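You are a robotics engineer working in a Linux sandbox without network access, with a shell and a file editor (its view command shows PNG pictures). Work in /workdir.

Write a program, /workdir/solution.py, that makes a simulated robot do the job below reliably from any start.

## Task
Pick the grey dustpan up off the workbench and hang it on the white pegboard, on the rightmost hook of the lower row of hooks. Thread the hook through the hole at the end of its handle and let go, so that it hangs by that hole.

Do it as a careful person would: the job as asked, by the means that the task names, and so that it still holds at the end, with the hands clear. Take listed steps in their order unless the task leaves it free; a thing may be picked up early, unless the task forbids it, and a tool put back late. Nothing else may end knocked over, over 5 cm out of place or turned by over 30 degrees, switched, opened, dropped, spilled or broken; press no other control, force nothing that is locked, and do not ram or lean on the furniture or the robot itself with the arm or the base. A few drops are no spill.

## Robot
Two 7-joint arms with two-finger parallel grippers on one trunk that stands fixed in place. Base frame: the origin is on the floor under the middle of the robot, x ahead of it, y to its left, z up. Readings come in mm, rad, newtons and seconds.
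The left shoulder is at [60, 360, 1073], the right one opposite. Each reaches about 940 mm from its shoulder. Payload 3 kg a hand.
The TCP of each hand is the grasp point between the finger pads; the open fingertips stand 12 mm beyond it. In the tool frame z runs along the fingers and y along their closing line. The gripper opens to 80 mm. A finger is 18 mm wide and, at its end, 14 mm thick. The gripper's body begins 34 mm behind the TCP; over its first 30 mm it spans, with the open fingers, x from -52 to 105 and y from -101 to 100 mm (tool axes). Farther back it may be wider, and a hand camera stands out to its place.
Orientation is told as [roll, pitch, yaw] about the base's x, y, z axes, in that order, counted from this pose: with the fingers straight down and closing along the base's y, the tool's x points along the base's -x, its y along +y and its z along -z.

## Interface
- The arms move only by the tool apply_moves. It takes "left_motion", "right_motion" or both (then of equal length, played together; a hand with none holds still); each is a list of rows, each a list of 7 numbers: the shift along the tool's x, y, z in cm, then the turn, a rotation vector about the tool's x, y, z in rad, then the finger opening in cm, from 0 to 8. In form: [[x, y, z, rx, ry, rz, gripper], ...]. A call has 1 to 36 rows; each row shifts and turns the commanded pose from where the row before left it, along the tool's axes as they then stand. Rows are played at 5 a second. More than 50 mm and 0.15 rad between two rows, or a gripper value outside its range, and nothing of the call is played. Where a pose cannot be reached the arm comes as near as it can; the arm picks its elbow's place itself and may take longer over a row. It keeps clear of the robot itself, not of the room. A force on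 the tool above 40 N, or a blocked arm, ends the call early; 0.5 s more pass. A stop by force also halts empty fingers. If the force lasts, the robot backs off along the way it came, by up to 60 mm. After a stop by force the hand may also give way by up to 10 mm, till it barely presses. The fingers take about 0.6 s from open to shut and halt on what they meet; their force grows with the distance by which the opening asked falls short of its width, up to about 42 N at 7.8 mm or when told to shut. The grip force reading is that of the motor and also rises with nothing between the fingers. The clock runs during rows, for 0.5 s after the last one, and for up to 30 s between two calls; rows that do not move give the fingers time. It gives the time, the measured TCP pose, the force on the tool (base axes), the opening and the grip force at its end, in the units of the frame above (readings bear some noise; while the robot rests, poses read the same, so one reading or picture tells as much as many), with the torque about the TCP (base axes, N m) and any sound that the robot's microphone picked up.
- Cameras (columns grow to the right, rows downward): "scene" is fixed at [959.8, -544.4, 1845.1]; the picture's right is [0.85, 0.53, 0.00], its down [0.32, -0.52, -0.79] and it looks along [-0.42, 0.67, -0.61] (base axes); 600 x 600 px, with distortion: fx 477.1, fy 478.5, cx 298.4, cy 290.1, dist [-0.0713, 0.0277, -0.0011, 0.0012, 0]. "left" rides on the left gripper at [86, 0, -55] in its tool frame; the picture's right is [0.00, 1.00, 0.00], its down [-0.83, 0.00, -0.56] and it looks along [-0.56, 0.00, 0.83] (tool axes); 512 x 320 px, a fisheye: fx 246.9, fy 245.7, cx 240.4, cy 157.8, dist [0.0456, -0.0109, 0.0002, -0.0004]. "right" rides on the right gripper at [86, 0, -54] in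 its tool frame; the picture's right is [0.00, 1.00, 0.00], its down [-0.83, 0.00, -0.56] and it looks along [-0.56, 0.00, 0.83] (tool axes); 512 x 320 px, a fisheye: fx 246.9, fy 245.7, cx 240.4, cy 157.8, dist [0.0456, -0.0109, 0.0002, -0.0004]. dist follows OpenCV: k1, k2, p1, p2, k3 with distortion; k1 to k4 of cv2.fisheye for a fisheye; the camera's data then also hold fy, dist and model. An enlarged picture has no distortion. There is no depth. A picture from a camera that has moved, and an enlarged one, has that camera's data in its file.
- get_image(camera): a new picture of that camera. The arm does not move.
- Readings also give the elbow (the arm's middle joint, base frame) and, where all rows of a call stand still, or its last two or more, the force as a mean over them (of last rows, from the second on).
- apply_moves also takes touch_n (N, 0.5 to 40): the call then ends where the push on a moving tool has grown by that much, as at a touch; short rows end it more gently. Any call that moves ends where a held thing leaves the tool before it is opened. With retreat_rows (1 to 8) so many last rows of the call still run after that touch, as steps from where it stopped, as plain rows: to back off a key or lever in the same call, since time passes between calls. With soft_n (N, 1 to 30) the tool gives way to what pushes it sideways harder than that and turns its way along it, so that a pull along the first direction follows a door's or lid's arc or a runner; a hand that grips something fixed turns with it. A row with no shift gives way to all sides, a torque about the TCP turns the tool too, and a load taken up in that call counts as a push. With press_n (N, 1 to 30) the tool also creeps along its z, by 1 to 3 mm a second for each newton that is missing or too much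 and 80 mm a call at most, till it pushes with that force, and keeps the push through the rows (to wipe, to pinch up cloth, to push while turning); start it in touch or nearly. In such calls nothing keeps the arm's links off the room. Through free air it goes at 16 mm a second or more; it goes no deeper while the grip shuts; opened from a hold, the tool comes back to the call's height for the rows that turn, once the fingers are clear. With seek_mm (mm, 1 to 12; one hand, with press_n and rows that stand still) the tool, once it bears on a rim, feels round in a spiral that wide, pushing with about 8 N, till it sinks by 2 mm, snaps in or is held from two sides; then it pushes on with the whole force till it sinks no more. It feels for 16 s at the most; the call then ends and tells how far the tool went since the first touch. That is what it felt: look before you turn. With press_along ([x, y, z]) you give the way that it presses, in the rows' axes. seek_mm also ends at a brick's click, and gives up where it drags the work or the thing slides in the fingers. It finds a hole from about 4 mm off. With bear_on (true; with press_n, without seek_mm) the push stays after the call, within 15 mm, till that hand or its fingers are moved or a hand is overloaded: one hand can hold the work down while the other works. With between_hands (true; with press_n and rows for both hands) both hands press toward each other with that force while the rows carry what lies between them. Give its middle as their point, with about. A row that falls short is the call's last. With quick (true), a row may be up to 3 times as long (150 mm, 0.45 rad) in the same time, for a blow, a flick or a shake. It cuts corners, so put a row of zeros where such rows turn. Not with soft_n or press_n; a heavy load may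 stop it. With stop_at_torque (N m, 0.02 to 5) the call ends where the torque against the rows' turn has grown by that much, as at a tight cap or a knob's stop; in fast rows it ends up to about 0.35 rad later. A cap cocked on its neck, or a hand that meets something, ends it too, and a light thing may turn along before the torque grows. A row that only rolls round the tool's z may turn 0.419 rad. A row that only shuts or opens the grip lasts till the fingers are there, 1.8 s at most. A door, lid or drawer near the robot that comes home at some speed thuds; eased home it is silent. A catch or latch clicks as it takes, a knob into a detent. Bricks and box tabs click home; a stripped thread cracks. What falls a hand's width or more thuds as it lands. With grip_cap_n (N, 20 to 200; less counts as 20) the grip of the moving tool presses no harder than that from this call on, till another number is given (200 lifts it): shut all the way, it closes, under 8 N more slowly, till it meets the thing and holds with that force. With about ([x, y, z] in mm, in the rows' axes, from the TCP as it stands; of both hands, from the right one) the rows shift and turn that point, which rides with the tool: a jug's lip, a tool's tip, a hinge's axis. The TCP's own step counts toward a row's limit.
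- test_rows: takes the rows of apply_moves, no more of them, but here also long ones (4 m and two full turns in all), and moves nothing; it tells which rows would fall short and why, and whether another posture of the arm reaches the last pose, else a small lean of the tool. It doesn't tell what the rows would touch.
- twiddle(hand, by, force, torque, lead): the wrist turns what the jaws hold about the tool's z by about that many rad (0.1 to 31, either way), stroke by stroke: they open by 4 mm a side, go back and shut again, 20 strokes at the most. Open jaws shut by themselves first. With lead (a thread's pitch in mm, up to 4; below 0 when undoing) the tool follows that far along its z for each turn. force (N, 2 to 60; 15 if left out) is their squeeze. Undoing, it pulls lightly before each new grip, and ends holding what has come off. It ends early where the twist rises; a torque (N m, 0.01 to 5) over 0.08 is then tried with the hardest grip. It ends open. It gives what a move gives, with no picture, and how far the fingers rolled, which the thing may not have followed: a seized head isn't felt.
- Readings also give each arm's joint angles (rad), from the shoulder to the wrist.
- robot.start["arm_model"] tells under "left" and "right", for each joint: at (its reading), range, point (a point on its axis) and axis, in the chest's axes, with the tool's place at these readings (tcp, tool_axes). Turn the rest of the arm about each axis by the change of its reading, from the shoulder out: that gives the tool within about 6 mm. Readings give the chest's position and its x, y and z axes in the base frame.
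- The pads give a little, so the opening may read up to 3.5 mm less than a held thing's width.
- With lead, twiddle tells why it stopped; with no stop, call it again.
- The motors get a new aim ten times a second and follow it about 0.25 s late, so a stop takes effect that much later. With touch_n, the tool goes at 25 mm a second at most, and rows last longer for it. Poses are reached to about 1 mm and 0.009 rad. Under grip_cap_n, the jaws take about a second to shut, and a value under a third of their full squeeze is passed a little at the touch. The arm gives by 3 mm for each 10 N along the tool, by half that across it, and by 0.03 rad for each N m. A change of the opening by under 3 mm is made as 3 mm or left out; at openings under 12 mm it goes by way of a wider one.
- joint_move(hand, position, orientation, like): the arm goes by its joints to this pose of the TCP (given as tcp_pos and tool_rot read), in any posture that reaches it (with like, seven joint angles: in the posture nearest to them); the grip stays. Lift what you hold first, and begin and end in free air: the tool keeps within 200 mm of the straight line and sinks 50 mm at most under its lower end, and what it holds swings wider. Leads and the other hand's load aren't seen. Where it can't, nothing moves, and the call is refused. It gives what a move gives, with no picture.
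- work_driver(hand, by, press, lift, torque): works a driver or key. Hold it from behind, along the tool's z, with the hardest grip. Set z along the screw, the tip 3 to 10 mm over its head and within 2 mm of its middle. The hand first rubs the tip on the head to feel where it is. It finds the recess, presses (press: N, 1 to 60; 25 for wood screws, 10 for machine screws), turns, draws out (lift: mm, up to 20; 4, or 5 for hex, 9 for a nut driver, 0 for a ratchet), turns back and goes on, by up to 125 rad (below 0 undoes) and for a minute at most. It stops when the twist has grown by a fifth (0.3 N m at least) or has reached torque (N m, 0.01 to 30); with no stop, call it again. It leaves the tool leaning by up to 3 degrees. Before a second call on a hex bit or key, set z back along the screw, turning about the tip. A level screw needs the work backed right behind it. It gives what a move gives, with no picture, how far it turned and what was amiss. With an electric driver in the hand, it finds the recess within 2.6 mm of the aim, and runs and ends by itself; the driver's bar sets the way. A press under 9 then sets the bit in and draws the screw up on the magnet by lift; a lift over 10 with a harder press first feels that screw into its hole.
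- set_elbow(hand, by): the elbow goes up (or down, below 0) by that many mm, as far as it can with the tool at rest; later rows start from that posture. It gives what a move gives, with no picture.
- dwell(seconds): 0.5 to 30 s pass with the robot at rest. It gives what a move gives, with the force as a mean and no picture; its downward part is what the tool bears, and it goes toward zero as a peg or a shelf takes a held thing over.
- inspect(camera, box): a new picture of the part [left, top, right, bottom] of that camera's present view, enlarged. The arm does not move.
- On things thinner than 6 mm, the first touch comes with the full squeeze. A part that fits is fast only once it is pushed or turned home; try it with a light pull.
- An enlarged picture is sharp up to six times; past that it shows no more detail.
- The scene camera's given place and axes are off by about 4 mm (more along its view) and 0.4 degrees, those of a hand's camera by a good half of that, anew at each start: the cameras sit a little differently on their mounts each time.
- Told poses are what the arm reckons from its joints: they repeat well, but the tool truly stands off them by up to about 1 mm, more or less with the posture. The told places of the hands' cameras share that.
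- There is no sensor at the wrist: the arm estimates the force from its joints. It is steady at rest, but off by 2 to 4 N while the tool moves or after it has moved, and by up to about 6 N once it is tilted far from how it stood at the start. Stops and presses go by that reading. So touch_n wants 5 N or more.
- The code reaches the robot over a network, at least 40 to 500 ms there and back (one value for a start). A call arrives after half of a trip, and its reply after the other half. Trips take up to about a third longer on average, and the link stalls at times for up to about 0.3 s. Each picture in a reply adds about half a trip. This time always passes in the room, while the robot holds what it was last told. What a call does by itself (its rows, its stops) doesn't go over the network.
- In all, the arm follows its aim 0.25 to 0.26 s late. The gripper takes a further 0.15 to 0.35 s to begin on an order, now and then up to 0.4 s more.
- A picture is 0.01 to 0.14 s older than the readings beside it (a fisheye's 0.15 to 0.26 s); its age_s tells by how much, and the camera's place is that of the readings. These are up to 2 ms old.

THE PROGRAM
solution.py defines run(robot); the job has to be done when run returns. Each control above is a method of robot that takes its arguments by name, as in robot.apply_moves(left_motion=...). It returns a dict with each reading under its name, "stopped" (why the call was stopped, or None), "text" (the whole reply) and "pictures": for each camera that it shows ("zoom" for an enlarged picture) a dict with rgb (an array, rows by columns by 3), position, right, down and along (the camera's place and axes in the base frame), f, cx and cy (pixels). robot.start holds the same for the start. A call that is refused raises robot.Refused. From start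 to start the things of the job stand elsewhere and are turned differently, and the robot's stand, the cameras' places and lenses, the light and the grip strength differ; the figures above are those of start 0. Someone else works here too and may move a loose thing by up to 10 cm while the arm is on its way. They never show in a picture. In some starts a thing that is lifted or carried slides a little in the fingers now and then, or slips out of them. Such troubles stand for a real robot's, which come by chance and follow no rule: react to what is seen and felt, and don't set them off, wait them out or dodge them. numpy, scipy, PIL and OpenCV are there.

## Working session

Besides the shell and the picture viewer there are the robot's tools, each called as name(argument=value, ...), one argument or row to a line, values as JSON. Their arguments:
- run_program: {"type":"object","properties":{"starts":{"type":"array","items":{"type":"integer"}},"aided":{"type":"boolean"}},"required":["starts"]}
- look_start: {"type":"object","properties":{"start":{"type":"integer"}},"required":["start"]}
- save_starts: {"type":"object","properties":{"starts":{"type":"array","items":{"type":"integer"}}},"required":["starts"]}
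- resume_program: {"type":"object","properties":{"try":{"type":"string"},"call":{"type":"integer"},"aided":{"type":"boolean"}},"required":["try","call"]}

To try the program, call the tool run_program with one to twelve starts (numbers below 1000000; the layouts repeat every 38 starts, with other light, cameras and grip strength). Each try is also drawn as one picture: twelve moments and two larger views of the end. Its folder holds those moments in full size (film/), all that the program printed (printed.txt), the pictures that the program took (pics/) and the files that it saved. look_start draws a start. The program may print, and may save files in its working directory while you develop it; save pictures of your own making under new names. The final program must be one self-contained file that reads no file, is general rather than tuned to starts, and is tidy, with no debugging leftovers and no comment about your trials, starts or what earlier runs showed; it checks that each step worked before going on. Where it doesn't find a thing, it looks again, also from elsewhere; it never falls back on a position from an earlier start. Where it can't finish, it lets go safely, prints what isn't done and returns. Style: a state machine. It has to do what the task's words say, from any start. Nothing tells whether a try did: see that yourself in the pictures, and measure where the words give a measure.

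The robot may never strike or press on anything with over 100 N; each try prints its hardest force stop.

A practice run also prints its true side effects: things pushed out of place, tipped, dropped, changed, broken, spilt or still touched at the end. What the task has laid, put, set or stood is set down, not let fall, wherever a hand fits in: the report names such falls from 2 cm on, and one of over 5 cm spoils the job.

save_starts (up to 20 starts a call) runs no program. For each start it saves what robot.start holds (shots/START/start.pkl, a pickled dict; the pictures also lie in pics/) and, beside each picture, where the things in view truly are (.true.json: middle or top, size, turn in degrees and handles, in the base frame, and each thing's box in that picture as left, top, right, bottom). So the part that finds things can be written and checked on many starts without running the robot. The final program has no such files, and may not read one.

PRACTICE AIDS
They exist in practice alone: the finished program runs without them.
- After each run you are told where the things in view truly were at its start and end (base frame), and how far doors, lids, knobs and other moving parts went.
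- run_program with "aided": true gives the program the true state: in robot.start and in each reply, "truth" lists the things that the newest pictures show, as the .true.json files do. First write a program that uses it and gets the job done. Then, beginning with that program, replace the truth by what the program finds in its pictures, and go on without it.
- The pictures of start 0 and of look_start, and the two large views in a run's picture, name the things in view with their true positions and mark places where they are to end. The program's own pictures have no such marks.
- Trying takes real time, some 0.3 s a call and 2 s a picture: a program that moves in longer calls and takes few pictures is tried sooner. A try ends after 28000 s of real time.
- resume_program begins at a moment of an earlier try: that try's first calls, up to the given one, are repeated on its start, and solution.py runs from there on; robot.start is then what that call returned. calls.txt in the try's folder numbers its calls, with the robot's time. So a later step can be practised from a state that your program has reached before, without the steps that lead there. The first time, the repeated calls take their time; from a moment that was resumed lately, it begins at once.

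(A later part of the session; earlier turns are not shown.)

```bash
cd /workdir && cat src/55_* src/60_*
```

```text
# ------------------------------------------------------------------ fitting outlines to pictures

def edge(corners, step, facing=(0, 0, 0), radii=0.0):
    """Short pieces along a line: both ends' place and radii, and the side it can be seen from."""
    corners = np.asarray(corners, float)
    knots = np.c_[corners, np.broadcast_to(radii, corners.shape)]
    pieces = []
    for a, b in zip(knots, knots[1:]):
        ends = np.linspace(a, b, 1 + max(1, round(np.linalg.norm(b - a) / step)))
        pieces.append(np.c_[ends[:-1], ends[1:], np.tile(facing, (len(ends) - 1, 1))])
    return np.vstack(pieces)


def tube(corners, radii, step):
    """Both sides of a round bar."""
    return np.vstack([edge(corners, step, radii=side * np.asarray(radii)) for side in (1, -1)])


def seen_from(outline, place):
    """Both ends of each piece as a camera at place sees them, and whether the piece faces it."""
    ends = outline[:, :12].reshape(-1, 2, 6)
    centres, radii = ends[..., :3], ends[..., 3:]
    sight = centres[:, 0] - place
    stretched = radii * unit(np.cross(centres[:, 1] - centres[:, 0], sight))[:, None]
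    return centres + np.abs(radii) * unit(stretched), (outline[:, 12:] * sight).sum(1) <= 0


def drawn(outline, view, frame):
    """The pieces' middles and normals in the picture, and which of them are in view."""
    ends, facing = seen_from(outline, apply(inverse(frame), view.place))
    pixels = view.project(apply(frame, ends))
    middles, along = pixels.mean(1), pixels[:, 1] - pixels[:, 0]
    shown = (facing & view.inside(middles, 4) & (sample(view.free, middles)[:, 0] > 0.5)
             & ~view.hides(apply(frame, ends[:, 0])))
    return middles, unit(along)[:, ::-1] * (1, -1), shown


def slopes(rgb, blur):
    """The doubled direction of the edge at each pixel, scaled by its strength, and that strength."""
    smooth = cv2.GaussianBlur(np.log(rgb + 8), (0, 0), blur)
    dx, dy = (cv2.Sobel(smooth, -1, *order, scale=blur / 8) for order in ((1, 0), (0, 1)))
    return np.dstack([(dx * dx - dy * dy).mean(2), (2 * dx * dy).mean(2), (dx * dx + dy * dy).mean(2)])


FAINT_EDGE = 0.012


def edge_field(field, tolerance):
    """Like the directions of slopes, but all clear edges count alike, and so do near misses."""
    return cv2.GaussianBlur(field[..., :2] / (field[..., 2:] + FAINT_EDGE ** 2), (0, 0), tolerance)


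def doubled(normals):
    return np.stack([normals[..., 0] ** 2 - normals[..., 1] ** 2, 2 * normals[..., 0] * normals[..., 1]], -1)


def nearest_edges(view, middles, normals, reach):
    """For each piece, the offset of the likeliest edge that runs like it, and how clear that is (0 to 1)."""
    offsets = np.arange(-np.ceil(2 * reach + 1), np.ceil(2 * reach + 1) + 0.1, 0.5)
    field = sample(view.slopes, middles[:, None] + offsets[:, None] * normals[:, None])
    along = (field[..., :2] * doubled(normals)[:, None]).sum(-1)
    strength = np.sqrt(np.maximum(along, 0))
    clear = np.maximum(along / (field[..., 2] + FAINT_EDGE ** 2), 0) ** 2
    before, here, after = strength[:, :-2], strength[:, 1:-1], strength[:, 2:]
    worth = ((here >= before) & (here > after)) * clear[:, 1:-1] * np.exp(-0.5 * (offsets[1:-1] / reach) ** 2)
    best = np.arange(len(middles)), (worth * here ** 0.3).argmax(1)
    fine = 0.25 * (after - before)[best] / np.maximum((2 * here - before - after)[best], 1e-9)
    return offsets[1:-1][best[1]] + np.clip(fine, -0.25, 0.25), worth[best]


def fit_outline(outline, views, frames, spread, reaches, start=None):
    """Finds the parameters for which frames(parameters), one for each view, lay the outline on the
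    pictures' edges. spread is how far each may lie from zero, reaches how far to look for edges, in mm,
    round by round. Gives the parameters and, for each view, the share of the outline that is met."""
    spread = np.asarray(spread, float)
    values = np.zeros(len(spread)) if start is None else np.array(start, float)
    for reach in reaches:
        now = frames(values)
        nudged = [frames(values + 0.01 * change) for change in np.diag(spread)]
        rows, wanted, weights, shares = [], [], [], []
        for i, view in enumerate(views):
            middles, normals, shown = drawn(outline, view, now[i])
            if shown.sum() < 5:
                shares.append(0.0)
                continue
            part, middles, normals = outline[shown], middles[shown], normals[shown]
            per_mm = view.focal[0] / np.median(np.linalg.norm(apply(now[i], part[:, :3]) - view.place, axis=1))
            pixels = max(reach * per_mm, 1.2)
            offsets, worth = nearest_edges(view, middles, normals, pixels)
            ends = seen_from(part, apply(inverse(now[i]), view.place))[0]
            moved = np.array([view.project(apply(other[i], ends)).mean(1) for other in nudged]) - middles
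            rows.append((moved * normals).sum(-1).T * 100 / pixels)
            wanted.append(offsets / pixels)
            weights.append(worth)
            shares.append(worth.mean())
        if not rows:
            break
        rows, wanted, weights = np.vstack(rows), np.concatenate(wanted), np.concatenate(weights)
        step = np.zeros(len(spread))
        for scale in (2, 1, 0.5):
            heavy = rows.T * weights / (1 + ((wanted - rows @ step) / scale) ** 2)
            step = np.linalg.solve(heavy @ rows + np.eye(len(spread)), heavy @ wanted - values / spread)
        values = values + step * spread
    return values, np.array(shares)


def share_met(outline, view, frame, reach):
    return fit_outline(outline, [view], lambda _: [frame], [1], [reach])[1][0]


def best_shift(outline, view, frame, reach, pitch, depths=(0,)):
    """The shift of frame, up to reach across the line of sight and by one of depths along it, that
    lays the outline best on the picture's edges."""
    middle = apply(frame, outline[:, :3].mean(0))
    per_mm = view.focal[0] / np.linalg.norm(middle - view.place)
    field = edge_field(view.slopes, 0.7 * pitch * per_mm)
    steps = np.arange(-reach, reach + pitch / 2, pitch)
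    across = lattice(steps, steps, [0]) @ view.pose[:3, :3].T
    best = (-np.inf, np.zeros(3))
    for depth in depths:
        deeper = depth * unit(middle - view.place)
        middles, normals, shown = drawn(outline, view, pose(pos=deeper) @ frame)
        slides = view.project(middle + deeper + across) - view.project(middle + deeper)
        scores = (sample(field, slides[:, None] + middles[shown]) * doubled(normals[shown])).sum((1, 2))
        best = max(best, (scores.max(), deeper + across[scores.argmax()]), key=lambda found: found[0])
    return best[1]


def likeliest(outline, views, frames, tolerance):
    """The one of frames that lays the outline best on the pictures' edges, give or take so many mm."""
    frames = np.reshape(frames, (-1, 4, 4))
    middle = pose(orthonormal(frames[:, :3, :3].mean(0)), frames[:, :3, 3].mean(0))
    scores = np.zeros(len(frames))
    for view in views:
        ends, facing = seen_from(outline, apply(inverse(middle), view.place))
        ends = ends[facing & ~view.hides(apply(middle, ends[:, 0]))]
        field = edge_field(view.slopes, tolerance * view.focal[0] / np.linalg.norm(middle[:3, 3] - view.place))
        for batch in np.array_split(np.arange(len(frames)), len(frames) // 500 + 1):
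            pixels = view.project(ends @ frames[batch, None, :3, :3].swapaxes(2, 3) + frames[batch, None, None, :3, 3])
            middles, along = pixels.mean(2), unit(pixels[:, :, 1] - pixels[:, :, 0])
            scores[batch] -= ((sample(field, middles) * doubled(along)).sum(-1) * view.inside(middles, 4)).sum(1)
    return frames[scores.argmax()]


def nudge(values):
    """A small motion: a shift and, if given, a rotation vector."""
    return pose(Rotation.from_rotvec(values[3:6]).as_matrix() if len(values) > 3 else None, values[:3])


# ------------------------------------------------------------------ outlines of the things

def handle_outline(step):
    xs, halves = np.array([(13.2, 2.25), (8.2, 9.0), (5.5, 10.15), (0, 10.3), (-25, 11.1), (-55, 11.7),
                           (-85, 11.75), (-110, 11.0)]).T
    return tube(np.outer(xs, (1, 0, HANDLE_SLOPE)), np.outer(halves, (0, 1, 1.05)), step)


def ring(radius, height, sides):
    angles = np.linspace(0, 2 * np.pi, sides + 1)
    return np.c_[radius * np.cos(angles), radius * np.sin(angles), np.full(sides + 1, height)]


def hole_outline():
    return np.vstack([edge(ring(HOLE, HOLE_DEPTH / 2, 20), 2),
                      edge([(-5.6, 4.5, 7.5), (-5.6, -4.5, 7.5), (5.1, -4.5, 7.5), (5.1, 4.5, 7.5),
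                            (-5.6, 4.5, 7.5)], 2)])


def tray_outline(step):
    parts = [edge([(x, -120, PAN_FLOOR + z), (x, 120, PAN_FLOOR + z)], step) for x, z in ((PAN_LIP, 1), (PAN_RUBBER, 3))]
    for side in (1, -1):
        y = side * PAN_HALF
        parts += [edge([(PAN_BACK, y, PAN_RIM), (-163, y, PAN_RIM), (-315, y, -45)], step),
                  edge([(PAN_BACK, side * 15, -4), (PAN_BACK, y, -4)], step),
                  edge([(PAN_BACK, y, PAN_FLOOR), (-315, y, PAN_FLOOR)], step, (0, side, 0)),
                  edge([(PAN_BACK, side * 15, PAN_FLOOR), (PAN_BACK, y, PAN_FLOOR)], step, X),
                  edge([(PAN_BACK, y, PAN_FLOOR), (PAN_BACK, y, PAN_RIM)], step, (1, side, 0))]
    return np.vstack(parts)


def hook_outline():
    parts = [edge([(-29, 82.3, -8.8), (-29, 82.3, 18.3), (6.7, 82.3, 18.3), (6.7, 82.3, -8.8), (-29, 82.3, -8.8)], 3.5)]
    for bend in (0 * X, -PRONG_GAP * X):
        parts += [tube([bend + 0.15 * TIP, bend + 0.95 * TIP], WIRE, 1.5),
                  tube([bend + 0.05 * ROOT, bend + 0.9 * ROOT], WIRE, 3),
                  edge([bend + TIP - 1.2 * X, bend + TIP + 1.2 * X], 1.2, -TIP),
                  edge(bend + apply(on_hook(TIP, 0, 0), ring(WIRE, 0, 6)), 0.8, TIP)]
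    return np.vstack(parts)


PAN_FROM_AFAR = np.vstack([handle_outline(5), tray_outline(7)])
PAN_FROM_CLOSE = np.vstack([handle_outline(2), hole_outline(), tray_outline(5)])
HANDLE_END = PAN_FROM_CLOSE[PAN_FROM_CLOSE[:, 0] > -45]
HANDLE_EYE = PAN_FROM_CLOSE[PAN_FROM_CLOSE[:, 0] > -7]
HOOK_OUTLINE = hook_outline()


# ------------------------------------------------------------------ finding the pegboard and its hooks

PEG_PITCH = 25.4


def peg_holes(view):
    """Dark dots that have a dot at the same distance above and below: their rays, and how near
    they are (one over the level distance), going by the pitch of a pegboard."""
    grey = np.log(view.rgb.mean(2) + 8)
    response = np.max([cv2.GaussianBlur(grey, (0, 0), 2.2 * s) - cv2.GaussianBlur(grey, (0, 0), s) for s in (1.4, 2.4)], 0)
    response = cv2.GaussianBlur(response, (0, 0), 1)
    peaks = np.argwhere((response > 0.025) & (response == ndimage.maximum_filter(response, 7)))[:, ::-1]
    peaks = peaks[view.inside(peaks, 4)]
    if len(peaks) < 30:
        return np.zeros((0, 3)), np.zeros(0)
    rays = view.rays(peaks)
    rays /= np.linalg.norm(rays[:, :2], axis=1, keepdims=True)
    steps = rays[spatial.cKDTree(rays).query(rays, 9)[1][:, 1:]] - rays[:, None]
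    upright = np.linalg.norm(steps[..., :2], axis=2) < 0.15 * np.abs(steps[..., 2])
    up, down = (np.where(upright & (sign * steps[..., 2] > 0), sign * steps[..., 2], 9).min(1) for sign in (1, -1))
    even = (up + down < 1) & (np.abs(up - down) < 0.1 * (up + down))
    return rays[even], (up + down)[even] / 2 / PEG_PITCH


def find_board(views):
    """The board's frame, at the lowest and rightmost of its holes in view, and its width and height."""
    rays, nearness = map(np.concatenate, zip(*map(peg_holes, views)))
    if len(rays) < 60:
        return None
    pairs = np.random.default_rng(0).integers(len(rays), size=(300, 2))
    planes = (np.linalg.pinv(rays[pairs, :2]) @ nearness[pairs, None])[..., 0]
    plane = planes[(np.abs(planes @ rays[:, :2].T / nearness - 1) < 0.05).sum(1).argmax()]
    for _ in range(5):
        on_board = np.abs(rays[:, :2] @ plane / nearness - 1) < 0.08
        plane = np.linalg.lstsq(rays[on_board, :2], nearness[on_board], rcond=None)[0]
    inward = unit([*plane, 0])
    frame = pose(np.array([np.cross(inward, Z), inward, Z]).T, views[0].place + inward / np.linalg.norm(plane))
    holes = apply(inverse(frame), views[0].place + rays[on_board] / (rays[on_board, :2] @ plane)[:, None])
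    cells = np.unique(np.round(holes / PEG_PITCH), axis=0)
    holes = holes[spatial.cKDTree(cells).query_ball_point(holes / PEG_PITCH, 2.6, return_length=True) >= 7]
    if len(holes) < 60:
        return None
    low, high = np.sort(holes, axis=0)[[2, -3]]
    return frame @ shift(high[0], 0, low[2] - PEG_PITCH), high[0] - low[0], high[2] - low[2]


def off_pattern(views, board, xs, zs):
    """The board's face, squared up, less what repeats from hole to hole."""
    points = apply(board, lattice(xs, [0], zs)).reshape(len(xs), len(zs), 3)
    period = round(PEG_PITCH / (xs[1] - xs[0]))
    face, sharpest = np.zeros(points.shape[:2], np.float32), 0
    for view in views:
        pixels = view.project(points)
        grey = sample(np.log(view.rgb.mean(2) + 8), pixels)
        pattern = np.median([np.roll(grey, (i * period, j * period), (0, 1))
                             for i in (-1, 0, 1) for j in (-1, 0, 1) if i or j], 0)
        sharpness = view.focal[0] * view.inside(pixels) * (0.5 + view.inside(pixels, 25))
        face = np.where(sharpness > sharpest, grey - pattern, face)
        sharpest = np.maximum(sharpest, sharpness)
    return cv2.GaussianBlur(face, (0, 0), 0.8)


def find_prongs(board, size, views):
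    """Wires that stand out of the board and turn up at the end, seen from one place as lines darker
    than both their sides. Gives their bends' places in the board's frame."""
    cell = PEG_PITCH / 20
    xs, zs = np.arange(-size[0] - 100, 150, cell), np.arange(-100, size[1] + 150, cell)
    face = off_pattern(views, board, xs, zs)
    bends = lattice(xs[(xs > -size[0]) & (xs < 20)], [-HOOK_OUT], zs[(zs > 0) & (zs < size[1])])
    wire = np.vstack([np.outer((1, 0.75, 0.5, 0.25), TIP), np.outer(np.linspace(0, 0.8, 9), ROOT)])
    eye = apply(inverse(board), views[0].place)
    sight = bends[:, None] + wire - eye
    pixels = ((eye - sight * eye[1] / sight[..., 1:2])[..., ::-2] - (zs[0], xs[0])) / cell
    along = np.diff(pixels, axis=1)
    middles, aside = pixels[:, 1:] - along / 2, unit(along)[..., ::-1] * (1, -1) * 2.4 * WIRE / cell
    darker = np.minimum(sample(face, middles + aside), sample(face, middles - aside)) - sample(face, middles)
    line = np.clip(darker / 0.12, -0.5, 1)
    score = np.minimum(line[:, :4].mean(1), line[:, 4:].mean(1)).reshape(len(np.unique(bends[:, 0])), -1)
    score = cv2.GaussianBlur(score, (0, 0), 0.7)
    return bends[((score == ndimage.maximum_filter(score, 11)) & (score > 0.48)).ravel()]


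def last_of_lowest_row(prongs):
    """The rightmost prong of the lowest row, a row being two hooks or more at one height."""
    for height in np.sort(prongs[:, 2]):
        row = prongs[np.abs(prongs[:, 2] - height) < 20]
        if np.ptp(row[:, 0]) > 4 * PRONG_GAP:
            return row[row[:, 0].argmax()]
    return None


def fit_hook(hook, views):
    """The hook's frame and the error of the camera's mount, from close views, or None."""
    def frames(values):
        moved = hook @ shift(*values[:3]) @ turn(Z, values[3])
        return [pose(pos=own) @ view.pose @ inverse(nudge(values[4:10])) @ inverse(view.pose) @ moved
                for view, own in zip(views, values[10:].reshape(-1, 3))]

    def misses(values, places):
        return np.concatenate([values / spread] + [(frame[:3, 3] - place) @ view.pose[:3, :3] * (3, 3, 0.3)
                                                   for frame, place, view in zip(frames(values), places, views)])

    spread = np.array([20, 20, 20, 0.02] + [2] * 3 + [0.004] * 3 + [0.5] * 3 * len(views))
    values, fits = np.zeros(len(spread)), []
    for search in ((28, 1.0, (-16, -8, 0, 8, 16)), (7, 0.5, (-3, 0, 3)), (4, 0.4, (0,))):
        places = [frame[:3, 3] + best_shift(HOOK_OUTLINE, view, frame, *search)
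                  for view, frame in zip(views, frames(values))]
        start = optimize.least_squares(misses, values, x_scale=spread, loss="soft_l1", args=(places,)).x
        fits.append(fit_outline(HOOK_OUTLINE, views, frames, spread, (1, 0.8, 0.6, 0.5, 0.4, 0.4), start))
        values, shares = max(fits, key=lambda fit: fit[1].sum())
    print("hook", shares, values)  # DEV
    if shares.min() < 0.45 or np.abs(values / spread).max() > 4:
        return None
    return hook @ shift(*values[:3]) @ turn(Z, values[3]), nudge(values[4:10])


# ------------------------------------------------------------------ finding what stands on the bench

def on_bench(x, y, yaw, height=0.0):
    return shift(x, y, BENCH_TOP + height) @ turn(Z, yaw)


def find_drill(views):
    """The drill's frame, from where the pictures show its green paint, or None."""
    rng = np.random.default_rng(0)
    origins, rays, painted = [], [], []
    for view in views:
        red, green, blue = np.moveaxis(cv2.GaussianBlur(view.rgb, (0, 0), 0.8) + 3, 2, 0)
        paint = ndimage.binary_opening(green > 1.035 * np.maximum(red, blue), iterations=2)
        if paint.sum() < 150:
            continue
        pixels = np.argwhere(ndimage.distance_transform_edt(~paint) < 25)[:, ::-1]
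        pixels = pixels[rng.integers(len(pixels), size=int(np.clip(paint.sum(), 0, 3000)))]
        own = view.rays(pixels)
        free = ~view.hides(view.place + 600 * own)
        origins.append(np.tile(view.place, (free.sum(), 1)))
        rays.append(own[free])
        painted.append(paint[pixels[free, 1], pixels[free, 0]])
    if not rays:
        return None
    order = rng.permutation(sum(map(len, rays)))
    origins, rays, painted = (np.concatenate(part)[order] for part in (origins, rays, painted))
    boxes = np.array(DRILL_GREEN + DRILL_GREY, np.float32).reshape(-1, 3, 2)

    def agreement(places, count):
        """For each place (x, y, yaw), the overlap of the paint with what would show there."""
        cos, sin = np.cos(places[:, 2:]), np.sin(places[:, 2:])
        x, y = origins[:count, 0] - places[:, :1], origins[:count, 1] - places[:, 1:2]
        dx, dy, dz = rays[:count].T
        starts = cos * x + sin * y, cos * y - sin * x, origins[None, :count, 2] - BENCH_TOP
        heads = cos * dx + sin * dy, cos * dy - sin * dx, dz[None]
        enter, leave = 0, np.inf
        for axis in range(3):
            low, high = ((boxes[:, axis, end, None, None] - starts[axis].astype(np.float32))
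                         / (heads[axis] + 1e-9).astype(np.float32) for end in (0, 1))
            enter, leave = np.maximum(enter, np.minimum(low, high)), np.minimum(leave, np.maximum(low, high))
        hit = np.where(enter < leave, enter, np.inf)
        shows = hit[:2].min(0) < hit[2:].min(0)
        return (shows & painted[:count]).sum(1) / (shows | painted[:count]).sum(1)

    places = lattice(np.arange(200, 1300, 50), np.arange(-1000, 1000, 50), np.arange(0, 360, 30) * DEG)
    places = places[np.argsort(-agreement(places, 250))[:40]]
    for spread, count, keep in ((25, 400, 20), (16, 700, 10), (10, 1500, 6), (6, 3000, 4), (3, 6000, 3), (2, 6000, 3)):
        places = np.vstack([places, np.repeat(places, 20, 0) + rng.normal(size=(20 * len(places), 3)) * (spread, spread, spread / 130)])
        scores = agreement(places, count)
        places = places[np.argsort(-scores)[:keep]]
    print("drill", scores.max())  # DEV
    return on_bench(*places[0]) if scores.max() > 0.45 else None


def bare_wood(view, points):
    """Which points of a level grid on the bench look like wood, and which like its well-lit top."""
    pixels = view.project(points)
    red, green, blue = np.moveaxis(sample(cv2.GaussianBlur(view.rgb, (0, 0), 1) + 3, pixels), 2, 0)
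    wood = view.inside(pixels) & (red > 1.35 * blue) & (green > 1.2 * blue) & (red < 1.6 * green)
    return wood, wood & (green > 0.8 * np.percentile(green[wood], 65) if wood.any() else False)


def map_bench(views, points, covered):
    """For a level grid that runs along the wall: where the bench is, and where something lies on it,
    apart from what is known to cover it."""
    wood, top = np.moveaxis([bare_wood(view, points) for view in views], 1, 0)
    top = ndimage.binary_opening(top.sum(0) >= 2, np.ones((4, 4)))
    bench = np.zeros(covered.shape, bool)
    if top.any():
        patches = ndimage.label(top | ndimage.binary_dilation(covered, iterations=6))[0]
        own = patches == np.bincount(patches[top]).argmax()
        bench[ndimage.find_objects((top & own).astype(int))[0]] = True
    return bench, ndimage.binary_opening(bench & ~covered & ~wood.any(0), np.ones((4, 4)))


# ------------------------------------------------------------------ finding the dustpan

def pan_guesses(views, count):
    """Likely frames of a dustpan that lies on the bench: where its edges, level by level, match the
    pictures as seen from straight above."""
    cell, corner, size = 4.0, np.array([0.0, -900.0]), (288, 432)
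    xs, ys = (corner[i] + np.arange(2 * size[i]) * cell / 2 - cell / 4 for i in (0, 1))
    levels = np.array([PAN_FLOOR + 2, -25, -4])
    spectra = []
    for level in levels:
        points = lattice(xs, ys, [BENCH_TOP - PAN_FLOOR + level]).reshape(len(xs), len(ys), 3)
        total = 0
        for view in views:
            pixels = view.project(points)
            field = edge_field(slopes(sample(view.rgb, pixels), 1.0), 1.5) * view.inside(pixels, 3)[..., None]
            total = total + cv2.resize(field, size[::-1], interpolation=cv2.INTER_AREA)
        spectra.append(np.fft.fft2(-total[..., 0] + 1j * total[..., 1]))
    ends = seen_from(PAN_FROM_AFAR[~PAN_FROM_AFAR[:, 12:].any(1)], 1e4 * Z)[0] + PAN_MIDDLE
    level_of = np.abs(ends[:, 0, 2:] - levels).argmin(1)
    yaws = np.arange(0, 360, 3) * DEG
    scores = []
    for yaw in yaws:
        turned = apply(turn(Z, yaw), ends)[..., :2]
        cells = np.round(turned.mean(1) / cell).astype(int)
        normals = doubled(unit(turned[:, 1] - turned[:, 0])) @ (-1, -1j)
        stencils = np.zeros((len(levels), *size), np.complex64)
        np.add.at(stencils, (level_of, cells[:, 0], cells[:, 1]), normals)
        scores.append(np.fft.ifft2((spectra * np.fft.fft2(stencils).conj()).sum(0)).real)
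    scores = np.array(scores)
    peaks = np.argwhere(scores == ndimage.maximum_filter(scores, (5, 7, 7), mode="wrap"))
    peaks = peaks[np.argsort(-scores[tuple(peaks.T)])[:count]]
    return [on_bench(*(corner + cell * peak[1:]), yaws[peak[0]], -PAN_FLOOR) @ pose(pos=PAN_MIDDLE) for peak in peaks]


def looks_like_pan(view, pan):
    """Whether the tray is grey and the rubber lip darker than it."""
    colours = []
    for xs in ((-190, -225, -260), (-297, -312)):
        points = apply(pan, lattice(xs, np.linspace(-80, 80, 7), [PAN_FLOOR + 3]))
        points = points[view.shows(points) & ~view.hides(points)]
        if len(points) < 5:
            return False
        colours.append(np.median(sample(view.rgb, view.project(points)), 0))
    tray, lip = colours
    return np.ptp(tray) < 0.3 * tray.max() and lip.sum() < 0.85 * tray.sum()


def fit_lying_pan(pan, views, outline, reaches):
    """Refines the frame of a dustpan that lies flat. Gives it and the share of its outline that is met."""
    def frames(values):
        return [pan @ shift(*values[:3]) @ turn(Z, values[3])] * len(views)

    values, shares = fit_outline(outline, views, frames, (15, 15, 3, 0.1), reaches)
    return frames(values)[0], shares


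def find_pan(views):
    found = [fit_lying_pan(guess, views, PAN_FROM_AFAR, (5, 4, 3, 2, 2)) for guess in pan_guesses(views, 6)]
    found = [(pan, shares) for pan, shares in found if any(looks_like_pan(view, pan) for view in views)]
    print([s for _, s in found])  # DEV
    if not found:
        return None
    pan, shares = max(found, key=lambda pair: pair[1].sum())
    return pan if shares.max() > 0.45 else None


def sight_pan(pan, views):
    """The frame of the lying dustpan from close by, or None if it is no longer near the given one."""
    steps = np.arange(-15, 16, 3)
    start = likeliest(PAN_FROM_CLOSE, views, [pan @ pose(pos=step) for step in lattice(steps, steps, [0])], 1.5)
    pan, shares = fit_lying_pan(start, views, PAN_FROM_CLOSE, (3, 2, 1.5, 1, 0.7, 0.7))
    print("lying", shares, share_met(HANDLE_EYE, views[-1], pan, 0.7))  # DEV
    return pan if shares.mean() + share_met(HANDLE_EYE, views[-1], pan, 0.7) > 0.85 else None


def fit_hanging_pan(hook, views):
    """The dustpan's frame if it hangs by its hole on the hook's right prong, else None."""
    fits = []
    for parts in np.linspace(0.04, 0.9, 16).reshape(4, 4):
        start = likeliest(PAN_FROM_CLOSE, views, [
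            hook @ on_hook(ROOT * part, swing, aside) @ turn(X, twist) for part in parts
            for swing, aside, twist in lattice([51, 55, 59], [1, 4, 7], range(-15, 16, 5)) * DEG], 2)
        values, shares = fit_outline(PAN_FROM_CLOSE, views, lambda v: [start @ nudge(v)] * len(views),
                                     (5, 5, 5, 0.15, 0.08, 0.08), (4, 3, 2, 1.5, 1, 0.8, 0.8))
        fits.append((shares.mean(), start @ nudge(values)))
    share, pan = max(fits, key=lambda fit: fit[0])
    print("hanging", np.array([f[0] for f in fits]), apply(inverse(hook), pan[:3, 3]), pan[2, :3])  # DEV
    return pan if share > 0.47 and on_wire(apply(inverse(hook), pan[:3, 3]), 6) else None


def fit_held_pan(held, tool, views):
    """The dustpan's frame in the tool's, given where it was last. None if it isn't between the fingers."""
    def fit(start):
        values, shares = fit_outline(PAN_FROM_CLOSE, views, lambda v: [tool @ nudge(v) @ start] * len(views),
                                     (8, 2, 8, 0.04, 0.15, 0.03), (2, 1.5, 1, 0.7, 0.5, 0.4))
        found = nudge(values) @ start
        return found, min(share_met(HANDLE_END, views[-1], tool @ found, 0.4), 1.3 * shares.mean())

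    fits = [fit(held)]
    if fits[0][1] < 0.65:
        leaning = np.array([inverse(grip_on_handle(0, lean)) for lean in np.arange(-30, 48, 0.75) * DEG])
        for alongs in np.arange(32, 92).reshape(4, -1):
            slid = [shift(along, aside, along * HANDLE_SLOPE) for along in alongs for aside in (-0.8, 0, 0.8)]
            fits.append(fit(inverse(tool) @ likeliest(HANDLE_END, views, tool @ leaning[:, None] @ slid, 0.5)))
    found, share = max(fits, key=lambda pair: pair[1])
    print("held", share)  # DEV
    return found if share > 0.45 else None


def past_handle(view, pan):
    """The view less what the handle covers: what is left lies beside it or shows through its hole."""
    def filled(points):
        corners = cv2.convexHull(np.round(view.project(apply(pan, points))).astype(np.int32))
        return cv2.fillConvexPoly(np.zeros(view.rgb.shape[:2], np.uint8), corners, 1)

    sides = seen_from(HANDLE_END, apply(inverse(pan), view.place))[0].reshape(-1, 3)
    through = filled(ring(HOLE, HOLE_DEPTH / 2, 20)) & filled(ring(HOLE, -HOLE_DEPTH / 2, 20))
    return view.masked(ndimage.binary_erosion(through | ~filled(sides) & 1, iterations=5))


def sight_hook(hook, view, pan, reach):
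    """The hook's frame as it shows past the held dustpan, within reach of where it was, or None."""
    view = past_handle(view, pan)
    start = best_shift(HOOK_OUTLINE, view, hook, reach, 0.3, (-2.5, 0, 2.5)) @ view.pose[:3, :3]

    def frames(values):
        return [pose(pos=view.pose[:3, :3] @ (start + values)) @ hook]

    values, shares = fit_outline(HOOK_OUTLINE, [view], frames, (1, 1, 1), (0.5, 0.4, 0.3, 0.3))
    print("sight", shares, start, values)  # DEV
    return frames(values)[0] if shares[0] > 0.2 else None
```

```bash
cd /workdir && ls runs | tail -5; ls runs/028* | head -40; d=$(ls -d runs/028*/*89* 2>/dev/null | head -1); echo $d; cat dev/sum.py
```

```text
028_start91
028_start92
028_start94
028_start95
028_start96
runs/028_start82:
calls.txt
film
film.png
log.txt
pics
printed.txt
solution.py

runs/028_start83:
calls.txt
film
film.png
log.txt
pics
printed.txt
solution.py

runs/028_start85:
calls.txt
film
film.png
log.txt
pics
printed.txt
solution.py

runs/028_start86:
calls.txt
film
film.png
log.txt
pics
printed.txt
solution.py

runs/028_start87:
calls.txt
film
film.png

import sys,re,glob,numpy as np
for d in sorted(glob.glob(f'/workdir/runs/{sys.argv[1]}_start*'),key=lambda d:int(d.split('start')[-1])):
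    L=open(d+'/log.txt').read(); num=lambda s:[float(x) for x in re.findall(r'-?\d+\.?\d*(?:e-?\d+)?',s)]
    g=lambda pat:[num(x) for x in re.findall(pat,L,re.M)]
    st=re.findall(r'^== (\w+)',L,re.M); rep={s:st.count(s) for s in st if st.count(s)>1}
    F=g(r'^squeeze(.*)'); hk=g(r'^hook \[(.*?)\]'); pk=g(r'^pick(.*)'); held=g(r'^held(.*)'); sg=g(r'^sight \[(.*?)\]'); mv=g(r'^ hook moved(.*)'); ly=g(r'^lying(.*)'); md=g(r'^moved(.*)')
    ins=g(r'== insert.*\nheld.*\n.*hole(.*)'); th=g(r'== thread.*\nheld.*\n.*hole(.*)'); le=g(r'lean (\S+)'); tr=g(r'^transport \[(.*?)\]'); hg=g(r'^hanging \[(.*?)\]'); dr=g(r'^drill(.*)')
    print(d.split('start')[-1],f'F{F[-1][1]:.0f}' if F else '','dr',max([x[0] for x in dr] or [0]),'hk',len(hk[-1]) if hk else 0,min(hk[-1]) if hk else 0,'mg',round(pk[-1][1]) if pk else '','ly',round(min([(x[0]+x[1])/2+x[2] for x in ly] or [0]),2),'mv',round(max([x[0] for x in md] or [0])),'held',min([x[0] for x in held] or [0]),'lean',[round(le[i][0]) for i in(0,-1)] if le else '','tr',min(tr[-1]) if tr else '','sg',[x[0] for x in sg],'hm',round(max([np.linalg.norm(x) for x in mv] or [0]),1),'ins',ins[-1][:3] if ins else '','thF',round(np.linalg.norm(th[-1][3:6])) if th else '','hang',[max(x) for x in hg],rep,'stops',L.count('stopped:'),'ref',L.count('refused'),'OK' if 'Done:' in L else 'FAIL')
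```

```bash
cd /workdir && cut -c1-260 runs/028_start89/log.txt | sed -n '/== grasp/,$p' | head -110
```

```text
== grasp 77.1
lying [0.75 0.84] 0.77
moved 0.07 0.00 
squeeze 22.1 42.7 [ 0.3 -1.3 0.5]
== lift 89.4
held 0.76
 grip [-75.84 0.43 -9.46] lean 19.87 hole [ 202.14 -413.11 -227.04] F [ 1.27 -0.57 -1.9 ] lag [-0.49 0.92 -0.52]
== carry 95.0
hang margins 25.0 25.0 [ 0.46 -0.22 -0.49 1.74 -0.95 1. -1.89]
transport [ 57. 71. 86. 93. 81. 72. 61. 53. 49. 48. 49. 56. 62. 69. 78. 86. 94. 105. 113. 99. 84. 68. 54. 40.] [0. 0. 0. 0. 0. 0. 0. 0. 0. 0. 0. 0. 0. 0. 0. 0. 0. 0. 0. 0. 0. 0. 0. 0.]
 astray 3.26 [ 0.61 -0.12 -0.01 2.02 -1.04 1.26 -1.26] [ 0.71 -0.13 -0.09 2.02 -1.06 1.27 -1.26]
held 0.78
 grip [-75.8 0.7 -9.26] lean 19.73 hole [ 209.06 -348.28 -123.59] F [ 3.82 0.56 -1.7 ] lag [-0.26 1.89 -0.52]
 astray 6.79 [ 0.52 -0.18 -0.12 1.93 -1.04 1.13 -1.48] [ 0.65 -0.19 -0.23 1.93 -1.07 1.16 -1.48]
held 0.78
 grip [-75.79 0.98 -9.18] lean 19.80 hole [ 171.95 -248.83 -42.43] F [ 2.83 -0.15 -1.9 ] lag [-0.71 2.71 -1.09]
 astray 4.86 [ 0.49 -0.22 -0.3 1.83 -0.99 1.06 -1.72] [ 0.57 -0.23 -0.36 1.82 -1.02 1.08 -1.71]
held 0.77
 grip [-75.81 0.58 -9.14] lean 19.87 hole [ 102.24 -157.82 23.92] F [ 2.55 1.13 -1.7 ] lag [-0.54 2.7 -2.05]
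 astray 5.15 [ 0.39 -0.21 -0.44 1.74 -0.92 0.98 -1.9 ] [ 0.46 -0.22 -0.49 1.74 -0.95 1. -1.89]
held 0.75
 grip [-75.96 0.13 -8.83] lean 19.99 hole [ -0.74 -65.41 59.72] F [ 2.26 0.14 -1.6 ] lag [-0.53 2.36 -3. ]
== align 111.3
swing 3.0
held 0.76
 grip [-75.96 0.59 -9.08] lean 20.11 hole [ 0.49 -19.07 31.79] F [ 2.33 -0.22 -1.5 ] lag [-0.58 2.23 -3.13]
sight [0.39] [ 0.1 -0.5 0. ] [-0.04 0.38 -0.13]
 hook moved [0.02 0.1 0.16]
held 0.76
 grip [-76.13 0.72 -8.99] lean 20.07 hole [ -0.71 -14.46 26.29] F [ 2.05 -0.08 -0.7 ] lag [-1.2 2.42 -3.03]
sight [0.38] [-0.1 -0.4 -0. ] [ 0.04 -0.02 0.16]
 hook moved [-0.14 0.43 -0.07]
== insert 117.9
held 0.79
 grip [-76.35 0.63 -8.83] lean 20.01 hole [-0.93 -3.92 10. ] F [ 2.4 0.14 -1.2 ] lag [-0.58 2.18 -3.74]
insert: the hook's tip did not enter the hole
== back_out 121.8
held 0.74
 grip [-76.06 0.7 -8.94] lean 19.75 hole [ -0.55 -65.81 59.47] F [ 3.4 0.56 -1.3 ] lag [-0.85 2.64 -3.6 ]
== align 128.2
swing 3.0
held 0.75
 grip [-76.02 0.33 -9.03] lean 19.93 hole [ -0.59 -19.51 31.72] F [ 2.19 -0.08 -0.8 ] lag [-0.74 1.84 -2.9 ]
sight [0.38] [-0.2 0.1 0. ] [-0.12 0.02 0.05]
 hook moved [-0.28 -0.16 -0.11]
held 0.76
 grip [-76.18 0.86 -8.82] lean 19.83 hole [ -0.33 -14.46 25.6 ] F [ 1.49 0.35 -1.1 ] lag [-1.32 2.29 -3.74]
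sight [0.4] [ 0.5 -0.1 -0. ] [-0.12 0.08 0.02]
 hook moved [0.37 0.1 0.02]
== insert 134.8
held 0.79
 grip [-76.05 0.59 -8.63] lean 19.90 hole [-0.94 -4.1 9.87] F [ 1.63 -0.22 -1.5 ] lag [-0.82 2.18 -3.55]
insert: the hook's tip did not enter the hole
== back_out 138.7
held 0.75
 grip [-75.89 0.24 -8.88] lean 19.63 hole [ -0.78 -66.53 60.29] F [ 1.41 -0.57 0.4 ] lag [-0.63 2.11 -2.78]
== align 145.2
swing 3.0
held 0.76
 grip [-76.36 0.54 -8.73] lean 19.88 hole [ 0.28 -18.52 31.28] F [ 2.9 -0.36 -1.3 ] lag [-0.53 2.02 -3.43]
sight [0.38] [ 0.1 -0.5 -0. ] [-0.15 0.43 -0.16]
 hook moved [-0.07 0.02 0.16]
held 0.77
 grip [-76.17 0.52 -8.79] lean 19.84 hole [ -0.01 -15.24 26.12] F [ 2.83 0.56 -1.6 ] lag [-0.32 2.05 -3.13]
sight [0.39] [-0.1 0.2 0. ] [ 0.09 0.13 -0.05]
 hook moved [ 0.06 -0.33 -0.02]
== insert 152.1
held 0.79
 grip [-75.98 0.6 -8.62] lean 19.77 hole [-1.12 -4.27 9.88] F [ 3.11 -0.01 -0.9 ] lag [-1.27 2.11 -3.71]
insert: the hook's tip did not enter the hole
== back_out 156.1
held 0.74
 grip [-76.04 0.42 -8.99] lean 19.46 hole [ -0.67 -65.87 60.2 ] F [ 2.12 1.41 -1.3 ] lag [-0.76 2.53 -3.11]
== put_back 162.5
held 0.74
 grip [-76.01 0.32 -9.04] lean 19.47 hole [ -0.74 -65.94 60.21] F [ 2.34 1.2 -1.2 ] lag [-0.76 2.53 -3.1 ]
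transport [ 49. 60. 72. 85. 99. 107. 99. 93. 84. 75. 69. 63. 58. 54. 50. 50. 55. 65. 78. 81. 71. 60. 50. 40.] [0. 0. 0. 0. 0. 0. 0. 0. 0. 0. 0. 0. 0. 0. 0. 0. 0. 0. 0. 0. 0. 0. 0. 0.]
 astray 4.02 [ 0.5 -0.15 -0.33 1.83 -1.01 1.12 -1.7 ] [ 0.53 -0.15 -0.35 1.83 -1.02 1.12 -1.69]
held 0.77
 grip [-75.95 0.37 -9.04] lean 19.38 hole [ 98.24 -138.17 -18.5 ] F [ 1.91 -0.08 -2.3 ] lag [-0.09 1.94 -2.07]
 astray 2.35 [ 0.57 -0.1 -0.2 1.92 -1.04 1.23 -1.48] [ 0.61 -0.1 -0.23 1.92 -1.05 1.24 -1.48]
held 0.77
 grip [-75.91 0.78 -9.13] lean 19.25 hole [ 163.35 -227.78 -92.77] F [ 2.62 0.77 -0.5 ] lag [-0.08 1.79 -1.57]
 astray 1.61 [ 0.65 -0.05 -0.08 2.01 -1.03 1.32 -1.26] [ 0.7 -0.06 -0.13 2.01 -1.03 1.32 -1.26]
held 0.77
 grip [-76.02 0.5 -9.02] lean 19.17 hole [ 197.31 -323.96 -162.01] F [ 2.47 -0.5 0.6 ] lag [ 0.6 1.22 -0.85]
 astray 1.77 [ 0.73 -0.02 0.02 2.1 -0.99 1.39 -1.07] [ 0.78 -0.02 -0.02 2.1 -0.99 1.39 -1.07]
held 0.75
 grip [-76.14 0.34 -9.04] lean 19.17 hole [ 204.01 -417.85 -224.02] F [ 3.04 1.05 -1.5 ] lag [ 1.21 0.74 -0.41]
== seek_pan 199.8
[ [0.27 0.83 0.52] [0.25 0.35 0.39] [0.28 0.67 0.32] [0.11 0.31 0.32] ]
== plan 200.9
pick 32.08 25.0 -75.0 19.99 19.99 35.60 [ 0.72 -0.01 0.03 2.09 -0.98 1.39 -1.07] [ 0.47 -0.22 -0.5 1.73 -0.95 1. -1.89]
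== reach 200.9
lying [0.73 0.9 ] 0.87
moved 1.10 0.00 
== grasp 213.9
lying [0.76 0.86] 0.78
moved 0.25 0.00 
squeeze 22.1 43.0 [ 1.2 -0.6 0.9]
== lift 225.7
held 0.76
 grip [-75.02 0.61 -8.72] lean 20.35 hole [ 206.11 -413.58 -228.79] F [ 1.49 0.63 -1.3 ] lag [ 0.55 0.65 -0.75]
== carry 231.2
hang margins 25.0 25.0 [ 0.44 -0.22 -0.48 1.74 -0.96 0.99 -1.88]
transport [ 56. 70. 85. 92. 79. 70. 58. 50. 46. 45. 47. 53. 59. 67. 76. 84. 92. 104. 112. 99. 83. 68. 54. 40.] [0. 0. 0. 0. 0. 0. 0. 0. 0. 0. 0. 0. 0. 0. 0. 0. 0. 0. 0. 0. 0. 0. 0. 0.]
 astray 3.30 [ 0.6 -0.11 0.01 2. -1.05 1.28 -1.25] [ 0.7 -0.11 -0.08 2.01 -1.06 1.28 -1.25]
held 0.78
 grip [-74.79 0.55 -9.2 ] lean 20.22 hole [ 212.62 -350.48 -124.86] F [ 1.2 0.21 -0.7 ] lag [ 0.21 0.51 -0.76]
 astray 6.75 [ 0.5 -0.17 -0.1 1.92 -1.05 1.14 -1.48] [ 0.63 -0.18 -0.22 1.92 -1.07 1.16 -1.47]
```

```bash
cd /workdir && for s in 82 83 85 86 87 90 91 92 94 95 96; do echo "--- $s"; grep -E "^== (lift|carry|align|insert|thread)|lag|stopped|refused" runs/028_start$s/log.txt | sed -E 's/.*lag/ lag/' | tr '\n' ' ' | cut -c1-900; echo; done
```

```text
--- 82
== lift 98.1  lag [-0.87 0.61 0.53] == carry 101.0 dropped: time_s: 105.6 left_tcp_pos: [672.2 133.2 1013.3] left_tool_rot: [0.01 0.42 3.06] left_ft_force: [-1.2 0.3 0.1] left_ft_torque: [-0.17 -0.22 0.09] left_gripper_width: 0.0 left_gripper_force: 33.8 left_joint angles: [-0.41 0.31 0.80 2.04 -0.65 0.53 -2.38] left_elbow: [225.0 368.1 1354.9] right_tcp_pos: [330.0 -440.1 1450.0] right_tool_rot: [-0.00 -0.00 0.00] right_ft_force: [-0.8 -1.8 -0.2] right_ft_torque: [0.19 -0.05 0.04] right_gripper_width: 80.0 right_gripper_force: 0.0 right_joint angles: [0.63 -0.64 -0.40 1.54 -0.3 2.18 0.13] right_elbow: [-26.1 -464.0 1371.1] left joints allow a turn about the tool's z of: [1.39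 -4.71] chest position: [-0.1 -0.0 1073.1] chest axes: [[1.0 0.0 0.0] [0.0 1.0 0.0] [0.0 0.0 1.0]] stopped in row 5 left hand : the held thing left the tool; the commanded pose is now the measured one == lift 163.2 

--- 83
== lift 92.4 dropped: time_s: 94.7 left_tcp_pos: [651.4 -19.4 1019.7] left_tool_rot: [-0.00 0.48 2.54] left_ft_force: [-0.6 0.5 0.9] left_ft_torque: [0.09 0.28 -0.06] left_gripper_width: 0.0 left_gripper_force: 29.6 left_joint angles: [-0.26 0.51 0.89 1.89 -0.74 0.51 -2.68] left_elbow: [270.1 350.0 1322.8] right_tcp_pos: [329.9 -440.1 1449.8] right_tool_rot: [-0.00 -0.00 0.00] right_ft_force: [-0.1 0.9 -1.8] right_ft_torque: [-0.17 0.05 -0.03] right_gripper_width: 79.9 right_gripper_force: 0.1 right_joint angles: [-0.01 -0.55 -0.13 1.56 -0.08 2.11 -0.17] right_elbow: [-36.1 -369.8 1385.1] left joints allow a turn about the tool's z of: [1.04 -5.93] chest position: [0.1 0.1 1073.3] chest axes: [[1.0 0.0 0.0] [0.0 1.0 0.0] [0.0 0.0 1.0]] stopped in row 7 left hand : the held thing left the tool; the commanded pose is now the measured one == lift 130.1  lag [ 0.03 -0.61 0.08] == carry 133.3

--- 85
== lift 87.1  lag [-0.34 -1.86 0.75] == carry 92.0  lag [-0.41 -2.29 1.32]  lag [ 0.18 -1.77 1.45]  lag [ 0.2 -2.15 1.31]  lag [ 0.11 -2. 1.82] == align 109.7  lag [-0.39 -2.78 1.82]  lag [-0.49 -2.37 1.47] == insert 116.3  lag [-0.35 -2.65 1.44] == thread 120.0 stopped: stopped in row 18 left hand : the force on the tool changed by as much as was asked; the commanded pose now lies on the row's line as far along as the tool got 58.63 0.50  lag [-0.09 -1.1 0.62] == align 133.5  lag [-0.09 -0.83 1.03]  lag [-0.51 -0.71 0.89] == insert 140.1  lag [ 0.08 -1.17 1.84] == thread 143.8  lag [ 0.4 -0.69 1.46] 

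--- 86
== lift 90.6  lag [-0.14 -0.06 0.01] == carry 95.7  lag [ 0.79 -0.3 -0.22]  lag [ 0.27 -0.42 -0.2 ]  lag [ 0.38 -1. 0.42]  lag [-0.19 0.04 -0.1 ] == align 119.7  lag [ 0.68 -0.61 0.43]  lag [ 0.62 -0.4 0.25] == insert 127.4  lag [ 1.01 0.12 -0.03] == thread 131.8  lag [0.33 0.18 0.23] 

--- 87
== lift 92.0  lag [-0.19 1.36 0.04] == carry 98.6  lag [-0. 1.76 0.03]  lag [ 0.53 1.71 -0.8 ]  lag [ 1.26 2.35 -0.99]  lag [ 0.35 2.84 -1.03] == align 119.4  lag [ 0.88 2.9 -1.56]  lag [ 0.75 3.08 -1.71] == insert 126.8  lag [ 0.53 3.09 -1.72] == thread 131.1 stopped: stopped in row 11 left hand : the force on the tool changed by as much as was asked; the commanded pose now lies on the row's line as far along as the tool got 59.26 0.57  lag [ 0.15 -2. -0.01] == align 142.9  lag [-0.21 -2.22 0.47]  lag [-0.69 -2.05 0.76] == insert 150.4  lag [-0.59 -1.99 0.47] == thread 154.8  lag [-0.45 -2.12 1.01] 

--- 90
== lift 86.7  lag [ 0.39 0.72 -0.42] == carry 90.9  lag [ 0.78 0.84 -0.1 ]  lag [ 1.27 0.87 -0.15]  lag [ 0.95 0.79 -0.78]  lag [ 1.57 1.46 -0.53] == align 106.1  lag [ 2.02 2.26 -0.51]  lag [ 2.26 1.47 -0.36] == insert 112.2  lag [ 1.8 1.65 -0.41] == thread 115.7  lag [ 0.96 2.17 -0.61] 

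--- 91
== lift 101.2  lag [-0.54 -1.23 -0.09] == carry 108.7  lag [-1.38 -1.87 -0.41]  lag [-0.41 -0.81 -0.88]  lag [-0.95 -1. -1.1 ]  lag [-0. -0.14 0.1 ] == align 136.6  lag [-1.54 0.43 -0.2 ]  lag [-1.66 0.28 -0.92] == insert 146.9  lag [-1.43 0.08 -0.49] == thread 152.0  lag [-1.09 -0.07 -0.5 ] 

--- 92
== lift 99.7  lag [0.74 1.74 0.88] == carry 105.8  lag [ 1.04 2.31 -0.11]  lag [0.75 2.28 0.2 ]  lag [ 0.6 2.66 -0.73]  lag [ 0.78 3.06 -1.54] == align 127.2  lag [ 0.33 3.21 -1.46]  lag [ 0.49 2.69 -1.72] == insert 135.8  lag [ 0.65 2.92 -1.68] == thread 140.4  lag [ 0.79 2.99 -1.95] 

--- 94
swing stopped: None [-1.59 -0.58 1.38 1.78 -1.21 1.13 -1.42] [-1.7 -0.88 1.26 1.81 -0.88 0.89 -1.54] == lift 82.0 dropped: time_s: 83.8 left_tcp_pos: [480.1 79.4 997.0] left_tool_rot: [0.0 0.64 -2.38] left_ft_force: [-0.8 2.3 0.2] left_ft_torque: [-0.34 -0.11 0.03] left_gripper_width: 0.0 left_gripper_force: 29.2 left_joint angles: [-0.58 -0.06 1.34 2.34 -0.76 0.92 -1.12] left_elbow: [103.1 291.8 1390.1] right_tcp_pos: [330.5 -438.5 1449.3] right_tool_rot: [-0.00 0.0 -0.00] right_ft_force: [-0.4 1.2 -2.0] right_ft_torque: [-0.14 -0.11 -0.1] right_gripper_width: 80.0 right_gripper_force: 0.1 right_joint angles: [0.93 -0.73 -0.47 1.52 -0.41 2.25 0.30] right_elbow: [-3.1 -510.1 1356.2] left joints allow a turn about the tool's z of: [2.44 -4.36] chest position: [0.2 0.2 1073.0] chest axes: [[1.0 0.0 -0.00] [0.0 1.0 -0.00] [0.00 0.00 1.0]] stopped in row 7 left hand : the held thing left the

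--- 95
swing stopped: None [-1.72 -0.46 1.66 1.63 -1.3 1.31 -1.43] [-1.72 -0.71 1.46 1.65 -1.04 1.11 -1.5 ] == lift 111.9 dropped: time_s: 113.5 left_tcp_pos: [488.8 -36.5 978.2] left_tool_rot: [0.00 0.56 -1.35] left_ft_force: [-0.1 1.1 -1.8] left_ft_torque: [-0.02 0.08 -0.05] left_gripper_width: 0.0 left_gripper_force: 28.3 left_joint angles: [0.52 0.53 0.38 1.56 -0.42 1.61 -0.34] left_elbow: [239.9 217.9 1304.9] right_tcp_pos: [330.2 -438.9 1449.7] right_tool_rot: [-0.00 0.0 0.00] right_ft_force: [-1.6 -1.7 1.9] right_ft_torque: [0.05 -0.05 0.01] right_gripper_width: 80.0 right_gripper_force: 0.0 right_joint angles: [0.63 -0.64 -0.4 1.54 -0.29 2.18 0.13] right_elbow: [-25.9 -463.0 1371.0] left joints allow a turn about the tool's z of: [3.49 -2.61] chest position: [-0.1 -0.1 1073.0] chest axes: [[1.0 0.00 0.0] [-0.00 1.0 0.00] [0.0 -0.00 1.0]] stopped in row 5 left hand : the held thing left 

--- 96
== lift 112.2  lag [ 1.3 -1.7 0.1] == carry 119.0  lag [ 1.67 -1.83 0.47]  lag [ 1.63 -2.09 0.48]  lag [ 2.27 -1.84 -0.66]  lag [ 2.75 -1.98 0.57] == align 143.5  lag [ 2.3 -2.32 -0.01]  lag [ 1.86 -2.03 0.44] == insert 152.3  lag [ 1.43 -1.76 0.11] == thread 157.3  lag [ 1.49 -0.63 -0.03] 
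```

```bash
cd /workdir && cut -c1-240 runs/028_start82/log.txt | sed -n '/== recover/,/== carry/p' | head -60; ls runs/028_start82/film runs/028_start82/pics | tr '\n' ' ' | cut -c1-2500
```

```text
== recover 105.6
== seek_pan 115.7
[ [0.53 0.3 0.43] [0.18 0.2 0.34] ]
== plan 116.9
slide 47359 25.0 'left' -0.46 [[ -0.98 -0. 0.17 -60. ] [ -0. 1. 0. 0. ] [ -0.17 -0. -0.98 -6.58]] [-73.34 -33.49 0. ] [ 0. 0. -9.47] 
plan: the handle is out of reach
== seek_pan 116.9
[ [0.35 0.33 0.61] [0.18 0.21 0.36] ]
== plan 128.6
pick 2.87 0.55 -75.0 19.99 19.99 0.0 [-0.27 0.37 0.7 2. -0.6 0.59 -2.43] [-0.46 -0.15 0.31 1.6 -0.54 1.09 -2.16]
slide 48839 25.0 'left' -1.88 [[ -0.98 -0. 0.17 -60. ] [ -0. 1. 0. 0. ] [ -0.17 -0. -0.98 -6.58]] [-26.29 47. 0. ] [0. 0. 9.47] 
== reach 128.6
lying [0.38 0.55] 0.53
moved 11.04 0.02 
== grasp 150.7
lying [0.48 0.51] 0.45
moved 4.39 0.00 
squeeze 22.0 44.3 [-4.5 3.8 4.6]
== lift 163.2
held 0.76
 grip [-73.37 0.48 -15.86] lean 16.56 hole [ 375.91 -354.05 -390.69] F [ 0.85 -0.85 -3. ] lag [-0.12 0.03 -0.31]
held 0.74
 grip [-73.49 0.43 -15.87] lean 16.55 hole [ 375.88 -354. -390.66] F [ 0.85 -0.85 -3. ] lag [-0.19 -0.04 -0.31]
== carry 168.0
runs/028_start82/film: 00_0s.png 01_18s.png 02_37s.png 03_48s.png 04_65s.png 05_82s.png 06_101s.png 07_117s.png 08_143s.png 09_161s.png 10_196s.png 11_233s.png  runs/028_start82/pics: 000_left.json 000_left.png 000_right.json 000_right.png 000_scene.json 000_scene.png 004_zoom.json 004_zoom.png 005_zoom.json 005_zoom.png 006_zoom.json 006_zoom.png 016_zoom.json 016_zoom.png 017_zoom.json 017_zoom.png 018_zoom.json 018_zoom.png 023_zoom.json 023_zoom.png 024_zoom.json 024_zoom.png 025_zoom.json 025_zoom.png 038_left.json 038_left.png 039_zoom.json 039_zoom.png 052_left.json 052_left.png 053_zoom.json 053_zoom.png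 060_left.json 060_left.png 062_zoom.json 062_zoom.png 071_left.json 071_left.png 072_zoom.json 072_zoom.png 077_left.json 077_left.png 078_zoom.json 078_zoom.png 085_left.json 085_left.png 086_zoom.json 086_zoom.png 095_scene.json 095_scene.png 096_left.json 096_left.png 097_right.json 097_right.png 100_scene.json 100_scene.png 101_left.json 101_left.png 102_right.json 102_right.png 111_left.json 111_left.png 112_zoom.json 112_zoom.png 116_left.json 116_left.png 117_zoom.json 117_zoom.png 123_left.json 123_left.png 124_zoom.json 124_zoom.png 126_left.json 126_left.png 127_zoom.json 127_zoom.png 131_left.json 131_left.png 132_zoom.json 132_zoom.png 135_left.json 135_left.png 136_zoom.json 136_zoom.png 140_left.json 140_left.png 141_zoom.json 141_zoom.png 144_left.json 144_left.png 145_zoom.json 145_zoom.png 148_left.json 148_left.png 150_zoom.json 150_zoom.png 153_left.json 153_left.png 154_zoom.json 154_zoom.png 157_left.json 157_left.png 158_zoom.json 158_zoom.png 162_left.json 162_left.png 163_zoom.json 163_zoom.png 171_left.json 171_left.png 172_zoom.json 172_zoom.png 
```

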